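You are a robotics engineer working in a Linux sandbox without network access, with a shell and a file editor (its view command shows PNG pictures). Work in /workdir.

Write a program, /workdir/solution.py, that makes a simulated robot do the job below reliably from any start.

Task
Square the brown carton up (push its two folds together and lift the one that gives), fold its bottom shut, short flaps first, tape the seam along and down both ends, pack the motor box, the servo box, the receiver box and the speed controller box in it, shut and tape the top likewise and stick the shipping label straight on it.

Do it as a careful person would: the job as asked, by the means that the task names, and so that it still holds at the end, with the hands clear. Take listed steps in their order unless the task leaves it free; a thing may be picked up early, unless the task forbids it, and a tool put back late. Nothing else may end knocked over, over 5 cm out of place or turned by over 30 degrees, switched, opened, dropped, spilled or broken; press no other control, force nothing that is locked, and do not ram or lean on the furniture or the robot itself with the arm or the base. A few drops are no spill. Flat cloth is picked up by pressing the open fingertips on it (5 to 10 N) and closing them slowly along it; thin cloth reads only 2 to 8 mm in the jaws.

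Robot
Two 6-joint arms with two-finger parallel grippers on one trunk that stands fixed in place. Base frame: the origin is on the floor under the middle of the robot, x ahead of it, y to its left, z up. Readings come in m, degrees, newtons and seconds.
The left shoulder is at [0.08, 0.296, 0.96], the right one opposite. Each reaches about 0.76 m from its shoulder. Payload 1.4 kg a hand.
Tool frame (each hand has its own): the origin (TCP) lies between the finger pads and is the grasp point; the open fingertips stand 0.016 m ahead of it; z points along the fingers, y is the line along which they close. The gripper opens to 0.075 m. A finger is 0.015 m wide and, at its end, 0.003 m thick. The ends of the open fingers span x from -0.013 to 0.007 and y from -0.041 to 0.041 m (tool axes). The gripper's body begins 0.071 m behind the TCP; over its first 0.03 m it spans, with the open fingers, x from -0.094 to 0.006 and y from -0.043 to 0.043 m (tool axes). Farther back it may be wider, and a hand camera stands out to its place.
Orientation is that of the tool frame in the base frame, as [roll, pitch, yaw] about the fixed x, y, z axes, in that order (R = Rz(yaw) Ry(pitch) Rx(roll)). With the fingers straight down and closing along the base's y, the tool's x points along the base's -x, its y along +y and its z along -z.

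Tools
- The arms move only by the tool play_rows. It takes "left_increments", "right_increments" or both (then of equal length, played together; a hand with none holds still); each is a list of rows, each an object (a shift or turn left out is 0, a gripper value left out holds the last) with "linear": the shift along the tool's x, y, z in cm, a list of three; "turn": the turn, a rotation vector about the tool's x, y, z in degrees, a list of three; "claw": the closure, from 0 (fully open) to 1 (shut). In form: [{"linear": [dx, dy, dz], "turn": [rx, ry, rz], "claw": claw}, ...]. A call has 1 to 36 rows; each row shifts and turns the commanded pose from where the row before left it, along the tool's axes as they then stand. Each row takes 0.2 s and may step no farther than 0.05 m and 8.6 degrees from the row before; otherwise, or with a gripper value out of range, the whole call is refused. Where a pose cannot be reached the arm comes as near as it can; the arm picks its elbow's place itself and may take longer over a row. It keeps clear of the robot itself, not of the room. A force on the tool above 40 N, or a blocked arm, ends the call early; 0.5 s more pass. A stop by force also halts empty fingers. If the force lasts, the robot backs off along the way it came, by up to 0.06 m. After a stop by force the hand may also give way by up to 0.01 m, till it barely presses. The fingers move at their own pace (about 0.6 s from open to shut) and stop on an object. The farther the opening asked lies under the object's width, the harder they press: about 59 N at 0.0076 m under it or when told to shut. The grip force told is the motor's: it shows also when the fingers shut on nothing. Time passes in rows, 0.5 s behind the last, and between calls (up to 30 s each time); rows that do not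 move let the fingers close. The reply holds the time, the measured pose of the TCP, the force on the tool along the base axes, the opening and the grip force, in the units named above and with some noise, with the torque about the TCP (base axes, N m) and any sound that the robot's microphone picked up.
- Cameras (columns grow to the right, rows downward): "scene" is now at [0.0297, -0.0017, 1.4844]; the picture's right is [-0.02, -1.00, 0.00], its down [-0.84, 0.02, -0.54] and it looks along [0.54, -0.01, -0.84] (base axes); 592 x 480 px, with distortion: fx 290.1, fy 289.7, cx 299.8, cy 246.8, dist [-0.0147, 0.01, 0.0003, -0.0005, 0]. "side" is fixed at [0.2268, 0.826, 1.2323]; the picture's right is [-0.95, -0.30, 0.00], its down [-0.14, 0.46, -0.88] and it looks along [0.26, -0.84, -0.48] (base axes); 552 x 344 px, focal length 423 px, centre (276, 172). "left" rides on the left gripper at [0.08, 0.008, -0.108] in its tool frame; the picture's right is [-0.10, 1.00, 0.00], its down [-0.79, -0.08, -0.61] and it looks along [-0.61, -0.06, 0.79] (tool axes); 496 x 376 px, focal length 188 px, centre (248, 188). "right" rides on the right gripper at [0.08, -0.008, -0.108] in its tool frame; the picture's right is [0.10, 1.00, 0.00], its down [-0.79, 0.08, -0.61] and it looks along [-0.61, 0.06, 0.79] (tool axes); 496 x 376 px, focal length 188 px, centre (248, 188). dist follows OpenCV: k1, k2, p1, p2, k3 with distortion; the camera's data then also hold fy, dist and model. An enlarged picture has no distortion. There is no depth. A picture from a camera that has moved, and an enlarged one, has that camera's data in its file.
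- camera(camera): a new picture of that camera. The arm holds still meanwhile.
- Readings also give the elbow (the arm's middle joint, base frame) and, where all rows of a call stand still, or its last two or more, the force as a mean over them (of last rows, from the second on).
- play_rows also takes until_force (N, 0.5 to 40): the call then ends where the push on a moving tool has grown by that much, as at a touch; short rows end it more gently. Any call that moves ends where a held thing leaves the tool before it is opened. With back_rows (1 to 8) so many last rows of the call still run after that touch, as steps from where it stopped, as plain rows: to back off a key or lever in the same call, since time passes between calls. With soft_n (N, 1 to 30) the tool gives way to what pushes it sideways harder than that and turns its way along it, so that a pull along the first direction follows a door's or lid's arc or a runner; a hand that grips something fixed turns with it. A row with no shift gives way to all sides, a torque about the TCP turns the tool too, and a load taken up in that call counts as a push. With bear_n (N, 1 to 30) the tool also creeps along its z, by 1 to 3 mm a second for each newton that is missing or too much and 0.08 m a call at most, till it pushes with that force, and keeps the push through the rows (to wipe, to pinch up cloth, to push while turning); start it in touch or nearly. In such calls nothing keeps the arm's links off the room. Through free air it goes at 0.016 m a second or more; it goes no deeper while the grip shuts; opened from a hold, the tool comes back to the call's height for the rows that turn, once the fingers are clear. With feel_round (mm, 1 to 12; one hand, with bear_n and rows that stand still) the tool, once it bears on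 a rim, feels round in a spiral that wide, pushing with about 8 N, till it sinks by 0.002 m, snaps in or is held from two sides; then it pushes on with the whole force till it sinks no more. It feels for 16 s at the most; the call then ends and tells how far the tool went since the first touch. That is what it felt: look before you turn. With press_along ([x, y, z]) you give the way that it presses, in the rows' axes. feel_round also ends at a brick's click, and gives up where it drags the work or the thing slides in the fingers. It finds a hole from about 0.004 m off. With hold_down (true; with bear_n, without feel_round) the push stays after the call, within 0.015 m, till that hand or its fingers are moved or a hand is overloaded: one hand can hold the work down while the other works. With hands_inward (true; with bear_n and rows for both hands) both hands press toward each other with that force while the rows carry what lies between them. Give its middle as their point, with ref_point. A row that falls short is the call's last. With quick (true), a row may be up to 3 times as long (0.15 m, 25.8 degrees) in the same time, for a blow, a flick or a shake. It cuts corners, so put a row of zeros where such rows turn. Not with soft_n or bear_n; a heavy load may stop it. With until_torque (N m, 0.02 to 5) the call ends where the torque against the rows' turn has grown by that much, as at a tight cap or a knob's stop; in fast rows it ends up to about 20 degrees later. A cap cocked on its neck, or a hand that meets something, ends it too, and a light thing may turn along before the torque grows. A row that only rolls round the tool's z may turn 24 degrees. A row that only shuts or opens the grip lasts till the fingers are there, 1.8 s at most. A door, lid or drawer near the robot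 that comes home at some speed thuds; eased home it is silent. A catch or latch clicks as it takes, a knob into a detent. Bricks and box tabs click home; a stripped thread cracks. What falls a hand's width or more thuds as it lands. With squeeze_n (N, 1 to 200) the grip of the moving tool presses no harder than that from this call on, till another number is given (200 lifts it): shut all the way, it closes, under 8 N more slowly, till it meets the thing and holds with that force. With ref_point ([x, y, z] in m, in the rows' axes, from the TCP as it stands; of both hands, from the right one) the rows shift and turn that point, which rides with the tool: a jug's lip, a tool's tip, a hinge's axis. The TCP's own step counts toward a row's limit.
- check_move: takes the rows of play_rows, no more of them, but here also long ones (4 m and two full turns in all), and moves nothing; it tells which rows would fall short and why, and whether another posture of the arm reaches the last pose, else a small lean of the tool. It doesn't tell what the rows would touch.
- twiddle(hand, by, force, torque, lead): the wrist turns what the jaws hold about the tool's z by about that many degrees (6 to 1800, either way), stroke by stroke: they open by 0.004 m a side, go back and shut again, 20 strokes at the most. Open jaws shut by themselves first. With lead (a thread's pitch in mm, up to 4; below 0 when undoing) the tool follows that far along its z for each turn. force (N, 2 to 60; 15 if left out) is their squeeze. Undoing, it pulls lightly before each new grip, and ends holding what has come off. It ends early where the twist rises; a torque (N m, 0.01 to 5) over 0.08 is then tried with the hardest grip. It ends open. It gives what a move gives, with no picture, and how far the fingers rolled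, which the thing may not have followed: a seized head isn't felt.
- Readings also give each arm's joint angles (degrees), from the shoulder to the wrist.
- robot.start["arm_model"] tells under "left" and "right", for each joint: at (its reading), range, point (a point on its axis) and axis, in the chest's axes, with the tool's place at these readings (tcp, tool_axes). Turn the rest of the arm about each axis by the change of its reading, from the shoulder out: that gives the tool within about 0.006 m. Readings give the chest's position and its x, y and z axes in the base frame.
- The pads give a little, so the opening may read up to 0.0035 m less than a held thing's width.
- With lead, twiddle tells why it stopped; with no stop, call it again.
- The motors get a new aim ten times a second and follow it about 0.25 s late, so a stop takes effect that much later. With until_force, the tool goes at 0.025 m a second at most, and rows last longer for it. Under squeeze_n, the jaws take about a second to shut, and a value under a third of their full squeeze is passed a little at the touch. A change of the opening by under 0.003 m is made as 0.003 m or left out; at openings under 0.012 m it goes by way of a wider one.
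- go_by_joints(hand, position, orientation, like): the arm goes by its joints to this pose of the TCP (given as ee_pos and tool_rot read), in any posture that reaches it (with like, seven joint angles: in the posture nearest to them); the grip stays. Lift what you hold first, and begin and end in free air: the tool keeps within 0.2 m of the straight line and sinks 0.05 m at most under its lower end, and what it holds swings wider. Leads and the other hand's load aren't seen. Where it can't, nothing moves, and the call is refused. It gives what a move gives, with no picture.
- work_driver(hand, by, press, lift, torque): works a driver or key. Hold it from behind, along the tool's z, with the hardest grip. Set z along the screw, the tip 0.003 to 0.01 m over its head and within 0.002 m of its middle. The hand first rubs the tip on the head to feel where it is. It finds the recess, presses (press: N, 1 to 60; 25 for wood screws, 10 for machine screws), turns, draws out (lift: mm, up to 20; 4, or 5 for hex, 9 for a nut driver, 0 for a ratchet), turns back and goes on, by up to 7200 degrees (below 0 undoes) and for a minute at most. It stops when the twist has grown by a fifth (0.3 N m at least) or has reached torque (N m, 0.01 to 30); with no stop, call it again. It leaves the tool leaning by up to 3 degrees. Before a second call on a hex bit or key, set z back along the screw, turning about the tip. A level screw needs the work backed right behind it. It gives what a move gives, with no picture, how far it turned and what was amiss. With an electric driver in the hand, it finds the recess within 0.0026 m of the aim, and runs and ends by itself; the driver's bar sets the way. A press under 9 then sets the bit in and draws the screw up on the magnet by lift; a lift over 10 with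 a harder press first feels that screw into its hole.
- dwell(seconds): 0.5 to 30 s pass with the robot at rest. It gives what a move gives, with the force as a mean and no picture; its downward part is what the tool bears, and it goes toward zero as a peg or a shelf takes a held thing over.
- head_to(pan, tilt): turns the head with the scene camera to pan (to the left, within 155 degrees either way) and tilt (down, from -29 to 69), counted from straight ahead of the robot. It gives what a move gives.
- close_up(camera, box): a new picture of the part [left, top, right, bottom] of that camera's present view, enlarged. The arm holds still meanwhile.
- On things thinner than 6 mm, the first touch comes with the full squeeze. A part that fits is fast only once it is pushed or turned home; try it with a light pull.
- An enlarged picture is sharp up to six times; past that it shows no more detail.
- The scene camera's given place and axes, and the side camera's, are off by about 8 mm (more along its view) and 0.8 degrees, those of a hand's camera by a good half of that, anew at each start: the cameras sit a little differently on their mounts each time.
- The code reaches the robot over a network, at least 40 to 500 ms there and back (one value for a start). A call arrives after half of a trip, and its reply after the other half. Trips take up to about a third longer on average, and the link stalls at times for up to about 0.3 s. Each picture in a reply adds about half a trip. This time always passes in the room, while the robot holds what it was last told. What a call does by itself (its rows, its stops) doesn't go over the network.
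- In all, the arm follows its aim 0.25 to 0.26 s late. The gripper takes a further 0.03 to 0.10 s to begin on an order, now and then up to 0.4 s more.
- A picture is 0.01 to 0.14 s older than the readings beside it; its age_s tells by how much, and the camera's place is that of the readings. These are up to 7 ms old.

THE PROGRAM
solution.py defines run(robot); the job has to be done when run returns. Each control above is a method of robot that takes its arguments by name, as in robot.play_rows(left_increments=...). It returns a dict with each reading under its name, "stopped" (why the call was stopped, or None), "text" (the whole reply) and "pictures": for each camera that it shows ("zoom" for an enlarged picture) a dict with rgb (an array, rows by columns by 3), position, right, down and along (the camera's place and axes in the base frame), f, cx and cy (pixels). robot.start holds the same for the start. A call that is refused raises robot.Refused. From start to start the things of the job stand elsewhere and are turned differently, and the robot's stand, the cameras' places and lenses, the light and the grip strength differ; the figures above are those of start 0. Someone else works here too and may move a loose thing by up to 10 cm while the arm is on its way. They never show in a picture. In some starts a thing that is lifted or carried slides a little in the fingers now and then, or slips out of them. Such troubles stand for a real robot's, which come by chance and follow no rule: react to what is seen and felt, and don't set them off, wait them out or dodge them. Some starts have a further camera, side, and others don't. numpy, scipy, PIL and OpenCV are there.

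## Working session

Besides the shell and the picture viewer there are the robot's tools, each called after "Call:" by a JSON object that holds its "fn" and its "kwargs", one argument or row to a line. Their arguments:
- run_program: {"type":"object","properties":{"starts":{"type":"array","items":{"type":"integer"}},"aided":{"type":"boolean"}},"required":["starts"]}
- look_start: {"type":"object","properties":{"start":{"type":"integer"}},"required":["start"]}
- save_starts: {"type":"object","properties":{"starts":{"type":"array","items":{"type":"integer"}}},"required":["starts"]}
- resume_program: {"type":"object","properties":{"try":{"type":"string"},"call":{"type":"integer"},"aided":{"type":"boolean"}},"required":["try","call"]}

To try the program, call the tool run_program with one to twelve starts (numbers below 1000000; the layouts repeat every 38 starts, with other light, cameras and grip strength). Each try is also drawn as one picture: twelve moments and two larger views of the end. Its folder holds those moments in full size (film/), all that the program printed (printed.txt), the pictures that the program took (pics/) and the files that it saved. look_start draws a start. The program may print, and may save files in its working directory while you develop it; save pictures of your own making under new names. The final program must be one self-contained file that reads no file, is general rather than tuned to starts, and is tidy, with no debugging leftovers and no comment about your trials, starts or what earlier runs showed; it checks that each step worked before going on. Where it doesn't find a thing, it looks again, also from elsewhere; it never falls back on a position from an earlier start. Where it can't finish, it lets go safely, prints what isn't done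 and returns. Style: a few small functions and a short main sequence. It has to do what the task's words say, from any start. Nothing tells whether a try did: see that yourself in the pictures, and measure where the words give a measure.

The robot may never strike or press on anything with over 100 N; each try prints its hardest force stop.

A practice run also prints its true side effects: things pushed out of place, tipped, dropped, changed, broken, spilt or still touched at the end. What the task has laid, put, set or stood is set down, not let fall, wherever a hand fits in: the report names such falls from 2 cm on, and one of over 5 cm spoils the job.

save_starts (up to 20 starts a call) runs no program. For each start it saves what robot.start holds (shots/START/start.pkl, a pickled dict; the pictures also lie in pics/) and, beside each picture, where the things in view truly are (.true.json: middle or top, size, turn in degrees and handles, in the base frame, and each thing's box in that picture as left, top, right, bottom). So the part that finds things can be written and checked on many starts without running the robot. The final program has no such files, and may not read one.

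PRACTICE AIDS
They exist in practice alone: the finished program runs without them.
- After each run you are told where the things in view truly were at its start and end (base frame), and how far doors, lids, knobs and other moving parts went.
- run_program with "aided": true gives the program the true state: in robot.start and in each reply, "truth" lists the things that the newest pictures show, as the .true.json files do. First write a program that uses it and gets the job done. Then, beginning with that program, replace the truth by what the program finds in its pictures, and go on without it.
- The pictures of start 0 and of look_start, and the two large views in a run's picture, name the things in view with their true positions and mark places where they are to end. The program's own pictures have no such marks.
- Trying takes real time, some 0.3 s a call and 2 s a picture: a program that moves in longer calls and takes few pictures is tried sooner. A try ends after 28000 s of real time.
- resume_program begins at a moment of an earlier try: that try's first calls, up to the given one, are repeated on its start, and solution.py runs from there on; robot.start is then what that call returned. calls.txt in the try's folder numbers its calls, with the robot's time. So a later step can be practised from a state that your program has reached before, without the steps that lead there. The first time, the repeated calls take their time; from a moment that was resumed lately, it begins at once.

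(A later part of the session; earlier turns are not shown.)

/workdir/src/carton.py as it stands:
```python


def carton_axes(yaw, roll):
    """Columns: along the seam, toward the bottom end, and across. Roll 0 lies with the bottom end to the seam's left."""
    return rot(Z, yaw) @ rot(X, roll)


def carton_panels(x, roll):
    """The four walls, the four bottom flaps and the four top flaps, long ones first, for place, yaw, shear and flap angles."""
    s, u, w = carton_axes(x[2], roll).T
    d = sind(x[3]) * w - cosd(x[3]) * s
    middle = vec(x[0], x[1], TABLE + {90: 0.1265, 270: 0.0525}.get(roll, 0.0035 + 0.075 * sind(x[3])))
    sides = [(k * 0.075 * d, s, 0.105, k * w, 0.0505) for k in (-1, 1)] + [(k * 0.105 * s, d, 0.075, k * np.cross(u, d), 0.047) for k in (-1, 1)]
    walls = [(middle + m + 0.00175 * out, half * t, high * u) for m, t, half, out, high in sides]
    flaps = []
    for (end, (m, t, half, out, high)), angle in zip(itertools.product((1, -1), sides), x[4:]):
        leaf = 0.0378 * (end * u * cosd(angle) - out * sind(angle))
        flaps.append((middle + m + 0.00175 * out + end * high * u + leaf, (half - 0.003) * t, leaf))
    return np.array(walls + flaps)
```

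```bash
cd /workdir && wc -l src/*.py && cat build.sh && cat src/base.py src/body.py
```

```text
  142 src/base.py
   77 src/body.py
  178 src/boxes.py
   19 src/carton.py
   76 src/dev.py
  119 src/dev_old.py
  266 src/fold.py
   79 src/harness.py
  193 src/look.py
  181 src/rig.py
  244 src/see.py
    3 src/steps.py
  238 src/tape.py
   75 src/vision0.py
 1890 total
#!/bin/sh
# build.sh [python line for the harness]
cd /workdir; cat src/base.py src/body.py src/see.py src/carton.py src/rig.py src/look.py src/boxes.py src/fold.py src/tape.py src/steps.py src/harness.py > solution.py; echo "$1" >> solution.py; python3 -m py_compile solution.py; date
import itertools

import numpy as np
import cv2
from scipy.optimize import least_squares
from scipy.spatial import cKDTree
from scipy.spatial.distance import cdist
from scipy.spatial.transform import Rotation, Slerp

TABLE = 0.72
HANDS = ("left", "right")
OTHER = {"left": "right", "right": "left"}
SIDE = {"left": 1.0, "right": -1.0}
X, Y, Z = np.eye(3)
DOWN = np.diag([-1.0, 1.0, -1.0])
CUBE = np.array([(i, j, k) for i in (-1, 1) for j in (-1, 1) for k in (-1, 1)], float)
# name: half sizes, and the hue, its spread and the least saturation of the colour
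BOXES = {"motor box": ((0.028, 0.026, 0.019), (221, 22, 0.3)),
         "servo box": ((0.0375, 0.0225, 0.015), (358, 13, 0.45)),
         "receiver box": ((0.040, 0.024, 0.012), (280, 35, 0.25)),
         "speed controller box": ((0.045, 0.025, 0.014), (21, 10, 0.64))}
# where each box goes in the carton (across and along), and how far from its middle it is held
SLOTS = {"speed controller box": (-0.031, 0.052, -0.016), "servo box": (0.031, 0.06, -0.017),
         "receiver box": (-0.031, -0.049, 0.027), "motor box": (0.031, -0.021, 0.011)}
LABEL = np.array([0.057, 0.038, 0.0])
FEEDER_TOP = 0.795
# the height of the upper long flaps' hinges, bottom up (roll 90) and upright (270), and the seam's heading for taping
HINGE, SEAM = {90: 0.897, 270: 0.823}, 39.0
E0, G0 = 0.02, 0.06
# the tape gun, in axes at its roller: x from the handle to the roller, y toward the roll
HUB_PLACE = np.array([-0.105, 0.061, 0.0])
GUN_BLOCKS = np.array([((-0.105, 0.061, 0), (0.062, 0.062, 0.03)), ((-0.225, 0.033, 0), (0.07, 0.012, 0.018)), ((-0.02, 0.02, 0), (0.04, 0.045, 0.03))])
GUN_BALLS = np.array([(0, 0, z, 0.014) for z in (-0.015, 0, 0.015)] + [(-0.04, 0.02, 0, 0.029)] + [(x, 0.033, 0, 0.02) for x in (-0.18, -0.22, -0.25, -0.28)]
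                     + [(-0.105 + 0.035 * np.cos(t), 0.061 + 0.035 * np.sin(t), 0, 0.029) for t in np.arange(0, 6.2, 0.785)])
OPEN = 0.075
TIP = np.array([0.0005, 0.0, 0.0155])
FINGER = np.array([(x, y, z) for xs, thick, z in (((-0.0048, 0.0058), 0.0021, 0.015), ((-0.0267, 0.006), 0.0066, -0.01))
                   for x in xs for y in (0.0004, 0.0004 + thick)])
STIFFNESS = np.array([350.0, 400, 350, 14, 14, 12])
FLEX = np.array([0, -0.055, -0.008, -0.5, 0, 0])
JOINT_LOW = np.array([-148.0, -88, 22, -88, 2, -118])
JOINT_HIGH = np.array([173.0, 118, 175, 88, 178, 118])
CAMERA_DOUBT = np.array([0.6, 0.6, 0.6, 6, 6, 6])
ARM_DOUBT = np.array([0.7, 0.7, 0.7, 2.5, 2.5, 2.5, 8, 8, 8])
# a usual working posture, and how far the tool then lies from its reading, in millimetres
USUAL, USUAL_SHIFT = np.array([14.0, 43, 92, 45, 90, 14]), np.array([2.0, 0, -1])
# postures: out of the head camera's way, and those in which the fingertips stand out against the table
AWAY = np.array([-85.0, 0, 95, 80, 90, 0])
SHOWN = [(2, 44, 91, 38, 39, 53), (15, 57, 70, 75, 54, 14), (35, 34, 65, 72, 68, 1), (2, 47, 91, 54, 17, 7),
         (14, -13, 145, -6, 33, -61), (4, 6, 139, -16, 31, 41), (-1, 14, 149, -34, 23, 55), (14, 45, 71, 64, 83, 89),
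         (79, 44, 83, 16, 168, -41), (75, 65, 62, 9, 157, -47), (59, 58, 109, -67, 143, -106), (71, 21, 139, -8, 163, -81)]


class Trouble(Exception):
    """A step could not be done."""


def sind(degrees):
    return np.sin(np.radians(degrees))


def cosd(degrees):
    return np.cos(np.radians(degrees))


def vec(*a):
    return np.array(a, float)


def unit(v):
    return np.asarray(v, float) / np.linalg.norm(v)


def rot(axis, degrees):
    return Rotation.from_rotvec(np.multiply.outer(np.radians(degrees), unit(axis))).as_matrix()


def turn_of(R):
    return Rotation.from_matrix(R).as_rotvec(degrees=True)


def heading(v):
    return np.degrees(np.arctan2(v[1], v[0]))


def wrap(a, period=360.0):
    return (a + period / 2) % period - period / 2


def frame(z, x=None, y=None):
    """Tool orientation with the fingers along z and its x (or y) axis as near as possible to the one given."""
    z = unit(z)
    if x is None:
        x = np.cross(y, z)
    x = unit(x - (x @ z) * z)
    return np.column_stack([x, np.cross(z, x), z])


def leaning(toward, tilt, roll):
    """Tool orientation with the fingers down and the wrist tilted toward a compass direction."""
    return rot(rot(Z, toward) @ Y, tilt) @ rot(Z, roll) @ DOWN


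def joints_for(hand, p, R):
    """The six joint angles for a tool pose; the arm is stretched out when it is too far."""
    s = SIDE[hand]
    w = p - 0.1663 * R[:, 2] - 0.044 * R[:, 0] - vec(0.06, 0.3 * s, 0.96)
    pan = np.degrees(np.arctan2(w[1], w[0]))
    local = rot(Z, -pan) @ R
    swing = np.degrees(np.arcsin(np.clip(local[1, 2], -1, 1)))
    pitch = np.arctan2(-local[2, 2], local[0, 2])
    rest = (rot(Y, np.degrees(pitch)) @ rot(Z, swing)).T @ local
    roll = np.degrees(np.arctan2(rest[2, 1], rest[1, 1]))
    r, h = np.hypot(w[0], w[1]) - 0.02 - 0.074 * np.cos(pitch), w[2] + 0.074 * np.sin(pitch)
    upper, fore = 0.264, np.hypot(0.245, 0.06)
    bend = np.arccos(np.clip((r * r + h * h - upper ** 2 - fore ** 2) / (2 * upper * fore), -1, 1))
    shoulder = np.degrees(np.arctan2(r, h) - np.arctan2(fore * np.sin(bend), upper + fore * np.cos(bend)))
    elbow = np.degrees(bend + np.arctan2(0.06, 0.245))
    return vec(-s * pan, shoulder, elbow, np.degrees(pitch) - shoulder - elbow + 90, 90 + s * swing, -s * roll)


def margin(q):
    """Degrees left to the nearest limit of a joint."""
    return min((q - JOINT_LOW).min(), (JOINT_HIGH - q).min())


def links(hand, q):
    """Origins and axes of the upper arm, the forearm, the wrist link and the tool, for one or many postures."""
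    s, q = SIDE[hand], np.transpose(q)
    plane = rot(Z, -s * q[0])
    upper = plane @ rot(Y, q[1])
    fore = upper @ rot(Y, q[2] - 90)
    link = fore @ rot(Y, q[3])
    R = link @ rot(Z, s * (q[4] - 90)) @ rot(Y, 90) @ rot(Z, -s * q[5])
    elbow = vec(0.06, 0.3 * s, 0.96) + plane @ (0.02 * X) + upper @ (0.264 * Z)
    knuckle = elbow + fore @ vec(0.245, 0, 0.06)
    wrist = knuckle + link @ (0.074 * X)
    return (elbow, upper), (knuckle, fore), (wrist, link), (wrist + R @ vec(0.044, 0, 0.1663), R)


def pose_at(hand, q):
    return links(hand, q)[-1]


LEVEL = np.eye(3)
TABLE_BLOCK = vec(0.6, 0.1, 0.36), LEVEL, vec(0.5, 0.8, 0.36)
FIXED = [(vec(0.04, 0, 0.5), LEVEL, vec(0.123, 0.44, 0.358)), (vec(-0.06, 0, 1.2), LEVEL, vec(0.04, 0.04, 0.4)),
         (vec(0.045, 0.3, 0.9), LEVEL, vec(0.062, 0.062, 0.052)), (vec(0.045, -0.3, 0.9), LEVEL, vec(0.062, 0.062, 0.052)),
         (vec(0.75, -0.8, 1.0), LEVEL, vec(0.3, 0.24, 0.5)), (vec(1.1, 0, 1.0), LEVEL, vec(0.2, 1.0, 0.5))]
UNKNOWN = [(vec(0.6, 0.1, 0.38), LEVEL, vec(0.45, 0.8, 0.385)), (vec(0.6, 0.5, 0.4), LEVEL, vec(0.28, 0.3, 0.4)),
           (vec(0.8, 0.05, 0.85), LEVEL, vec(0.18, 0.4, 0.13))]


def arm_balls(hand, q, gap=0.0, load=()):
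    """The arm in one or many postures as balls (x, y, z, radius), fingers first, with what it holds last."""
    tool = [(-0.003, y * (gap / 2 + 0.002), 0.010, 0.006) for y in (-1, 1)]
    tool += [(x, y * (gap / 2 + 0.003), z, 0.010) for y in (-1, 1)
             for x, z in ((-0.005, -0.008), (-0.004, -0.03), (-0.024, -0.03), (-0.004, -0.055), (-0.03, -0.055), (-0.052, -0.055))]
    tool += [(x, y, -0.086, 0.017) for x in (-0.011, -0.044, -0.077) for y in (-0.028, 0, 0.028)]
    tool += [(-0.044, 0, z, 0.033) for z in (-0.115, -0.14, -0.166)]
    tool += [(0.02, 0, -0.125, 0.008), (0.05, 0, -0.122, 0.008), (0.088, 0, -0.118, 0.02)]
    wrist = [(0, 0, 0.062, 0.038), (-0.04, 0, 0.045, 0.035), (-0.074, 0, 0, 0.045)]
    fore = [(-t, 0, 0, 0.04) for t in (0.05, 0.1, 0.15, 0.2)]
    upper = [(0, 0, 0, 0.05), (0, 0, -0.08, 0.045)]
    frames = links(hand, np.atleast_2d(q))
    balls = []
    for k, local in ((3, tool), (2, wrist), (1, fore), (0, upper), (3, load)):
        (p, R), local = frames[k], np.reshape(local, (-1, 4))
        middles = p[:, None] + local[:, :3] @ R.transpose(0, 2, 1)
        balls.append(np.concatenate([middles, np.broadcast_to(local[:, 3:], middles.shape[:2] + (1,))], axis=2))
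    return np.concatenate(balls, axis=1)


def clearance(balls, blocks, others=None):
    """For each posture, the least distance from its balls to any block (middle, axes, half sizes) or other ball."""
    least = np.ones(balls.shape[:-1])
    for middle, axes, half in blocks:
        out = np.abs((balls[..., :3] - middle) @ axes) - half
        least = np.minimum(least, np.linalg.norm(np.maximum(out, 0), axis=-1) + np.minimum(out.max(axis=-1), 0))
    if others is not None:
        apart = cdist(balls[..., :3].reshape(-1, 3), others[:, :3]) - others[:, 3]
        least = np.minimum(least, apart.min(axis=1).reshape(least.shape))
    return (least - balls[..., 3]).min(axis=-1)


def stride(a, b, step=2.0):
    return np.linspace(a, b, int(np.abs(b - a).max() / step) + 2)


def find_route(start, goal, room, keep=0.025):
    """Postures from start to goal, joined by straight lines in the joints, along which room(postures) stays clear."""
    ends = np.array([start, goal])
    tight = np.minimum(room(ends) - 0.002, keep)

    def free(a, b):
        way = stride(a, b)
        need = np.min([t + 0.0008 * np.abs(way - end).max(axis=1) for t, end in zip(tight, ends)], axis=0)
        return (room(way) >= np.minimum(need, keep)).all()
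    if free(start, goal):
        return [start, goal]
    dice = np.random.default_rng(0)
    trees = [[start]], [[goal]]
    for turn in range(1500):
        grown, other = trees[turn % 2], trees[1 - turn % 2]
        aim = np.clip(start + (goal - start) * dice.uniform() + dice.normal(0, 15 + turn / 25, 6), JOINT_LOW + 8, JOINT_HIGH - 8)
        way = min(grown, key=lambda w: np.linalg.norm(w[-1] - aim))
        aim = way[-1] + (aim - way[-1]) * min(1, 30 / np.linalg.norm(aim - way[-1]))
        if not free(way[-1], aim):
            continue
        grown.append(way + [aim])
        back = min(other, key=lambda w: np.linalg.norm(w[-1] - aim))
        if free(aim, back[-1]):
            way = (way + [aim] + back[::-1])[::1 - 2 * (turn % 2)]
            short, k = [start], 0
            while k < len(way) - 1:
                k = next(j for j in range(len(way) - 1, k, -1) if j == k + 1 or free(way[k], way[j]))
                short.append(way[k])
            return short
    raise Trouble("no free way for the arm")
```

```bash
cd /workdir && cat src/rig.py src/carton.py src/steps.py src/harness.py
```

```text
def between(a, b, t):
    return a[0] + (b[0] - a[0]) * t, a[1] @ Rotation.from_rotvec(t * turn_of(a[1].T @ b[1]), degrees=True).as_matrix()


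def jacobian(hand, q, point):
    """How a point of the tool (in tool axes) shifts for each joint's turn, in metres a radian."""
    def place(q):
        p, R = pose_at(hand, q)
        return p + R @ point
    return np.column_stack([place(q + 0.01 * d) - place(q) for d in np.eye(6)]) / np.radians(0.01)


def nudged(hand, pose, by):
    """A pose after the joints have turned by so many degrees."""
    q = joints_for(hand, *pose)
    p, R = pose_at(hand, q + by)
    return pose[0] + p - pose_at(hand, q)[0], R


def loaded(hand, pose, force, point=TIP):
    """The aim that leaves the soft arm at this pose while it pushes with this force."""
    if not np.any(force):
        return pose
    return nudged(hand, pose, np.degrees(jacobian(hand, joints_for(hand, *pose), point).T @ force / STIFFNESS))


def at(place, R, point=TIP):
    """The tool pose that brings a point of the tool to a place."""
    return place - R @ point, R


def up(pose, by):
    return pose[0] + by * Z, pose[1]


def sag(hand, q):
    """How far the links give under their own weight, as degrees in each joint."""
    (elbow, _), (knuckle, _), (wrist, _), (p, R) = links(hand, q + np.vstack([np.zeros(6), 0.01 * np.eye(6)]))
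    energy = (5.9 * (p + R @ vec(-0.035, 0, -0.1)) + 4.4 * wrist + 9.8 * knuckle + 11.8 * elbow)[:, 2]
    return FLEX * (energy[1:] - energy[0]) / np.radians(0.01)


def true_pose(hand, q, error):
    """Where the tool is for a posture (with its sag), given the joints' zero errors and the arm's shift in millimetres."""
    p, R = pose_at(hand, q + error[:6])
    return p + error[6:] / 1000, R


def remounted(pic, error, read=(np.zeros(3), LEVEL), true=(np.zeros(3), LEVEL)):
    """A picture whose camera is corrected for the error of its mount (degrees, millimetres) and of the hand that bears it."""
    turn = true[1] @ Rotation.from_rotvec(error[:3], degrees=True).as_matrix() @ read[1].T
    position = true[0] + true[1] @ (read[1].T @ (vec(*pic["position"]) - read[0]) + error[3:] / 1000)
    return dict(pic, position=position, **{key: turn @ pic[key] for key in ("right", "down", "along")})


class Rig:
    """The robot, with its poses and pictures corrected by the calibration, and what it knows of the things round it."""

    def __init__(self, robot):
        self.robot, self.reply, self.view = robot, robot.start, None
        self.error = {hand: np.zeros(9) for hand in HANDS}
        self.mount = {camera: np.zeros(6) for camera in HANDS + ("scene",)}
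        self.sent = {hand: self.read(hand) for hand in HANDS}
        self.seen, self.things, self.load = {}, {"table": [TABLE_BLOCK]}, {hand: () for hand in HANDS}
        self.edges = self.carton = self.roll = self.home = self.rest = None
        self.weight = {hand: (0.0, TIP) for hand in HANDS}

    def read(self, hand):
        return vec(*self.reply[hand + "_ee_pos"]), Rotation.from_euler("xyz", self.reply[hand + "_tool_rot"], degrees=True).as_matrix()

    def posture(self, hand, pose):
        q = joints_for(hand, *pose)
        return q + sag(hand, q)

    def joints(self, hand, pose):
        """The joint readings (and the sag) that go with a true pose."""
        return joints_for(hand, pose[0] - self.error[hand][6:] / 1000, pose[1]) - self.error[hand][:6]

    def pose(self, hand):
        return true_pose(hand, self.posture(hand, self.read(hand)), self.error[hand])

    def aim(self, hand):
        pose = true_pose(hand, self.posture(hand, self.sent[hand]), self.error[hand])
        return loaded(hand, pose, -self.weight[hand][0] * Z, self.weight[hand][1])

    def order(self, hand, pose):
        q = self.joints(hand, loaded(hand, pose, self.weight[hand][0] * Z, self.weight[hand][1]))
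        if margin(q) < -5:
            raise Trouble("the %s hand cannot reach %s" % (hand, pose[0].round(2)))
        return pose_at(hand, q - sag(hand, q))

    def tip(self, hand):
        p, R = self.pose(hand)
        return p + R @ TIP

    def force(self, hand):
        return vec(*self.reply[hand + "_contact_force"])

    def gap(self, hand):
        return self.reply[hand + "_finger_gap"]

    def move(self, ways, step=0.035, turn=7.0, claw=None, **options):
        """Leads one or both hands through way points, in step with each other. Tells whether it ran to the end."""
        count = max(len(way) for way in ways.values())
        ways = {hand: [self.sent[hand]] + [self.order(hand, way[min(k, len(way) - 1)]) for k in range(count)] for hand, way in ways.items()}
        poses = {hand: [] for hand in ways}
        for k in range(count):
            rows = int(np.ceil(max([1.0] + [max(np.linalg.norm(w[k + 1][0] - w[k][0]) / step,
                                                np.linalg.norm(turn_of(w[k][1].T @ w[k + 1][1])) / turn) for w in ways.values()])))
            for hand, w in ways.items():
                poses[hand] += [between(w[k], w[k + 1], (i + 1) / rows) for i in range(rows)]
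        for first in range(0, len(poses[hand]), 36):
            call = {}
            for hand in ways:
                call[hand + "_increments"] = rows = []
                for p, R in poses[hand][first:first + 36]:
                    p0, R0 = self.sent[hand]
                    rows.append({"linear": (100 * R0.T @ (p - p0)).tolist(), "turn": turn_of(R0.T @ R).tolist()})
                    if claw is not None:
                        rows[-1]["claw"] = float(claw)
                    self.sent[hand] = p, R
            self.reply = self.robot.play_rows(**call, **options)
            if self.reply["stopped"] or "out of reach" in self.reply["text"]:
                self.sent.update({hand: self.read(hand) for hand in (HANDS if self.reply["stopped"] else ways)})
                return False
        return True

    def settle(self, goals):
        """Makes up for what the joints' friction has left of the way to a pose in free air."""
        return self.move({hand: [nudged(hand, self.aim(hand), self.joints(hand, goal) - self.joints(hand, self.pose(hand)))] for hand, goal in goals.items()})

    def grip(self, hand, opening, **options):
        return self.move({hand: [self.aim(hand)]}, claw=1 - opening / OPEN, **options)

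    def balls(self, hand, q=None, gap=None):
        q = self.joints(hand, self.pose(hand)) if q is None else q
        balls = arm_balls(hand, q + self.error[hand][:6], self.gap(hand) if gap is None else gap, self.load[hand])
        return balls + np.r_[self.error[hand][6:] / 1000, 0]

    def room(self, hand, gap=None, but=()):
        """A function that tells how much room the arm has in given postures, with all else as it stands now."""
        other = self.balls(OTHER[hand])[0] + (0, 0, 0, 0.012)
        blocks = FIXED + [block for name, parts in self.things.items() if name not in but for block in parts]
        return lambda q: clearance(self.balls(hand, q, gap), blocks, None if OTHER[hand] in but else other)

    def ease(self, hand, poses, gap=None, but=()):
        """The least room that the arm has in these poses, a degree to a joint's limit counting as 4 mm."""
        postures = np.array([self.joints(hand, pose) for pose in poses])
        spare = 0.004 * margin(postures)
        return spare if spare < 0 else min(spare, self.room(hand, gap, but)(postures).min())

    def route(self, hand, goal, gap=None):
        self.order(hand, goal)
        way = find_route(self.joints(hand, self.aim(hand)), self.joints(hand, goal), self.room(hand, max(self.gap(hand), gap or 0)))
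        return [true_pose(hand, q, self.error[hand]) for a, b in zip(way, way[1:]) for q in stride(a, b, 6.0)[1:]]

    def travel(self, hand, goal, then=(), opening=None):
        """Takes a hand through free air to a pose, and straight on through further ones."""
        claw = None if opening is None else 1 - opening / OPEN
        way = self.route(hand, goal, opening) + list(then)
        if not self.move({hand: way}, step=0.045, turn=8.0, claw=claw):
            raise Trouble("the %s arm was stopped on its way" % hand)
        if np.linalg.norm(self.pose(hand)[0] - way[-1][0]) > 0.007:
            self.sent[hand] = self.order(hand, self.pose(hand))
            self.move({hand: way[-1:]})

    def picture(self, camera, place=None, half=None):
        """A new picture, enlarged round a place if one is given, with a mask of what the arms leave to be seen."""
        if place is None:
            pic = self.robot.camera(camera=camera)["pictures"][camera]
        else:
            box = frame_round(self.view if camera == "scene" else self.picture(camera), place, half)
            pic = self.robot.close_up(camera=camera, box=box.tolist())["pictures"]["zoom"]
        pic = remounted(pic, self.mount[camera], *([] if camera == "scene" else [self.read(camera), self.pose(camera)]))
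        pic["shown"] = np.ones(pic["rgb"].shape[:2], np.uint8)
        for ball in np.concatenate([self.balls(hand)[0] for hand in HANDS]):
            if pixel_size(pic, ball[:3]) * pic["f"] > 0.04 + ball[3]:
                cv2.circle(pic["shown"], np.int32(project(pic, ball[:3])[0]).tolist(), int((ball[3] + 0.003) / pixel_size(pic, ball[:3])), 0, -1)
        return pic


def carton_axes(yaw, roll):
    """Columns: along the seam, toward the bottom end, and across. Roll 0 lies with the bottom end to the seam's left."""
    return rot(Z, yaw) @ rot(X, roll)


def carton_panels(x, roll):
    """The four walls, the four bottom flaps and the four top flaps, long ones first, for place, yaw, shear and flap angles."""
    s, u, w = carton_axes(x[2], roll).T
    d = sind(x[3]) * w - cosd(x[3]) * s
    middle = vec(x[0], x[1], TABLE + {90: 0.1265, 270: 0.0525}.get(roll, 0.0035 + 0.075 * sind(x[3])))
    sides = [(k * 0.075 * d, s, 0.105, k * w, 0.0505) for k in (-1, 1)] + [(k * 0.105 * s, d, 0.075, k * np.cross(u, d), 0.047) for k in (-1, 1)]
    walls = [(middle + m + 0.00175 * out, half * t, high * u) for m, t, half, out, high in sides]
    flaps = []
    for (end, (m, t, half, out, high)), angle in zip(itertools.product((1, -1), sides), x[4:]):
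        leaf = 0.0378 * (end * u * cosd(angle) - out * sind(angle))
        flaps.append((middle + m + 0.00175 * out + end * high * u + leaf, (half - 0.003) * t, leaf))
    return np.array(walls + flaps)


STEPS=[calibrate, clear_table, lay_straight, square_up, stand_up, fold_short_flaps, ready_gun, fold_long_flaps, tape_seam, turn_upright, spread_short_flaps, pack, fold_short_flaps, fold_long_flaps, tape_seam, return_gun]


# ---------------- development only ----------------
import pickle, glob, traceback, time, os
np.set_printoptions(precision=4, suppress=True, linewidth=200, legacy='1.25')
class H: calls = 0; album = []; truth = {}; fresh = {}; tag = ''; logs = {}; verbose = False; staged = 0; moves = []
class Spy:
    def __init__(s, robot): s.robot, s.start, s.Refused = robot, robot.start, robot.Refused
    def __getattr__(s, name):
        def call(**kw):
            H.calls += 1
            r = getattr(s.robot, name)(**kw)
            if r.get('pictures'):
                H.fresh = {t['name']: t for t in r.get('truth') or []}; H.truth.update(H.fresh)
            elif 'clock' in r:
                H.clock = r['clock']
                extra = [l[:130] for l in r['text'].split('\n') if l and not l.startswith(('left_', 'right_', 'chest', 'head', 'clock', 'left joints', 'right joints', 'stops so far', 'hardest press'))]
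                if extra: print('   #%d' % H.calls, H.tag, *extra)
            return r
        return call
def say(*a): print('   #%d' % H.calls, *[np.round(x, 4) if isinstance(x, (float, np.ndarray)) else x for x in a])
_picture = Rig.picture
def picture(rig, camera, place=None, half=None):
    pic = _picture(rig, camera, place, half)
    H.album.append(dict(tag=H.tag, call=H.calls, camera=camera, truth=H.fresh, pic=dict(pic, rgb=cv2.imencode('.jpg', pic['rgb'][..., ::-1], [1, 97])[1], shown=cv2.imencode('.png', pic['shown'])[1])))
    return pic
Rig.picture = picture
def spy_on(name, report):
    f = globals()[name]
    def g(*a, **k):
        r = f(*a, **k); report(r, *a, **k); return r
    globals()[name] = g
def r_note(r, rig, name, found):
    t = H.truth.get({'tape gun': 'red tape gun', 'label': 'shipping label'}.get(name, name))
    p = found[0] - (found[1] @ vec(0.1415, -0.0505, 0) if name == 'tape gun' else 0)
    if H.verbose or t and np.linalg.norm(p - t['centre']) > 0.005 and H.tag != 'calibrate':
        say('note', name, p, t and (1000 * (p - t['centre'])).round(), t and round(wrap(heading(found[1][:, 0]) - t['yaw'] - 90 * (name == 'label'), 180)))
spy_on('note', r_note)
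spy_on('adjust', lambda r, rig, s, t: H.logs.update(sightings=[(h, q, dict(p, rgb=None, shown=None), g, u) for h, q, p, g, u in s], touches=t, error=rig.error, mount=rig.mount))
def true_carton(shear):
    T = {n[13:]: t for n, t in H.fresh.items() if n.startswith('brown carton')}
    if '' not in T: return None
    th = ([T[k]['now'] for k in ('left wall', 'right wall') if k in T] + [180 - T[k]['now'] for k in ('back wall',) if k in T] + [np.nan])[0]
    return T[''], th, [T.get('%s %s flap' % (w, e), {}).get('now', np.nan) for e in ('bottom', 'top') for w in ('front', 'back', 'right', 'left')]
def ints(v): return ' '.join('?' if np.isnan(a) else '%d' % round(a) for a in v)
def r_fit(r, rig, reach, turn, free=(), rolls=None):
    x, roll, share = r; t = true_carton(x[3]); H.album[-1].update(expect=rig.carton.copy(), roll=rig.roll, fit=x, true=t, args=(reach, turn, free, rolls))
    if reach == 0.11 and share > 0.05 and np.linalg.norm(x[:2] - rig.carton[:2]) < 0.008 and not H.verbose: return
    err = t and carton_panels(x, roll)[0, 0] - t[0]['centre']
    say('carton' if reach != 0.11 else 'stays?', 'r%d' % roll, ints(x[:4] * (1000, 1000, 1, 1)), '|', ints(x[[k for k, _ in free if k > 3]]), 's%.2f' % share,
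        *(['err', ints(np.r_[1000 * err, wrap(x[2] - t[0]['yaw'], 180), x[3] - t[1]])] + (['flaps', ints(t[2])] if np.isfinite(t[2]).any() else []) if t else []))
_move = Rig.move
def move(rig, ways, **k):
    if H.staged and len(ways) == 2 or H.staged == 2:
        for i in range(max(map(len, ways.values()))):
            ok = _move(rig, {h: [w[min(i, len(w) - 1)]] for h, w in ways.items()}, **k)
            say(i, *[x for h in ways for x in (h[0], ints(1000 * rig.tip(h) - (0, 0, 720)), 'F', ints(rig.force(h)))])
            if not ok: break
    else: ok = _move(rig, ways, **k)
    H.moves.append((H.calls, H.tag, {h: (ways[h][-1], rig.pose(h), rig.force(h), rig.gap(h)) for h in ways}))
    return ok
Rig.move = move
spy_on('fit_carton', r_fit)
def snapshot(rig, k):
    pickle.dump(dict(step=k, calls=H.calls, rig={a: b for a, b in rig.__dict__.items() if a not in ('robot', 'reply', 'view')}, view=dict(rig.view, rgb=np.zeros(rig.view['rgb'].shape, bool)), truth=H.truth), open('snap%02d.pkl' % k, 'wb'))
def run(robot):
    spy = Spy(robot); first = 0
    if 'RESUME' in globals():
        if 'left_ee_pos' not in robot.start: robot.start.update(spy.dwell(seconds=0.5))
        snap = pickle.load(open(glob.glob('/workdir/runs/%03d_start%d/snap%02d.pkl' % RESUME)[0], 'rb'))
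        rig = Rig(spy); rig.__dict__.update(snap['rig']); rig.view = snap['view']; first = snap['step']; H.calls += snap['calls']; H.truth = snap['truth']
    else: rig = Rig(spy)
    try:
        for k, step in list(enumerate(STEPS))[first:globals().get('LAST', 99)]:
            H.tag = step.__name__; t0 = time.process_time(); step(rig); snapshot(rig, k + 1)
            print('== %d %s done: call %d, clock %d, cpu %d' % (k + 1, H.tag, H.calls, H.clock, time.process_time() - t0))
    except Exception:
        print('FAILED in', H.tag, 'call', H.calls, ' | '.join(l.strip() for l in traceback.format_exc().split('\n')[-12:] if 'line' in l or 'Trouble' in l or 'Error' in l or 'Refused' in l).replace('File "/workdir/solution.py", ', ''))
    pickle.dump((H.album, dict(H.logs, moves=H.moves)), open('album.pkl', 'wb'))
```

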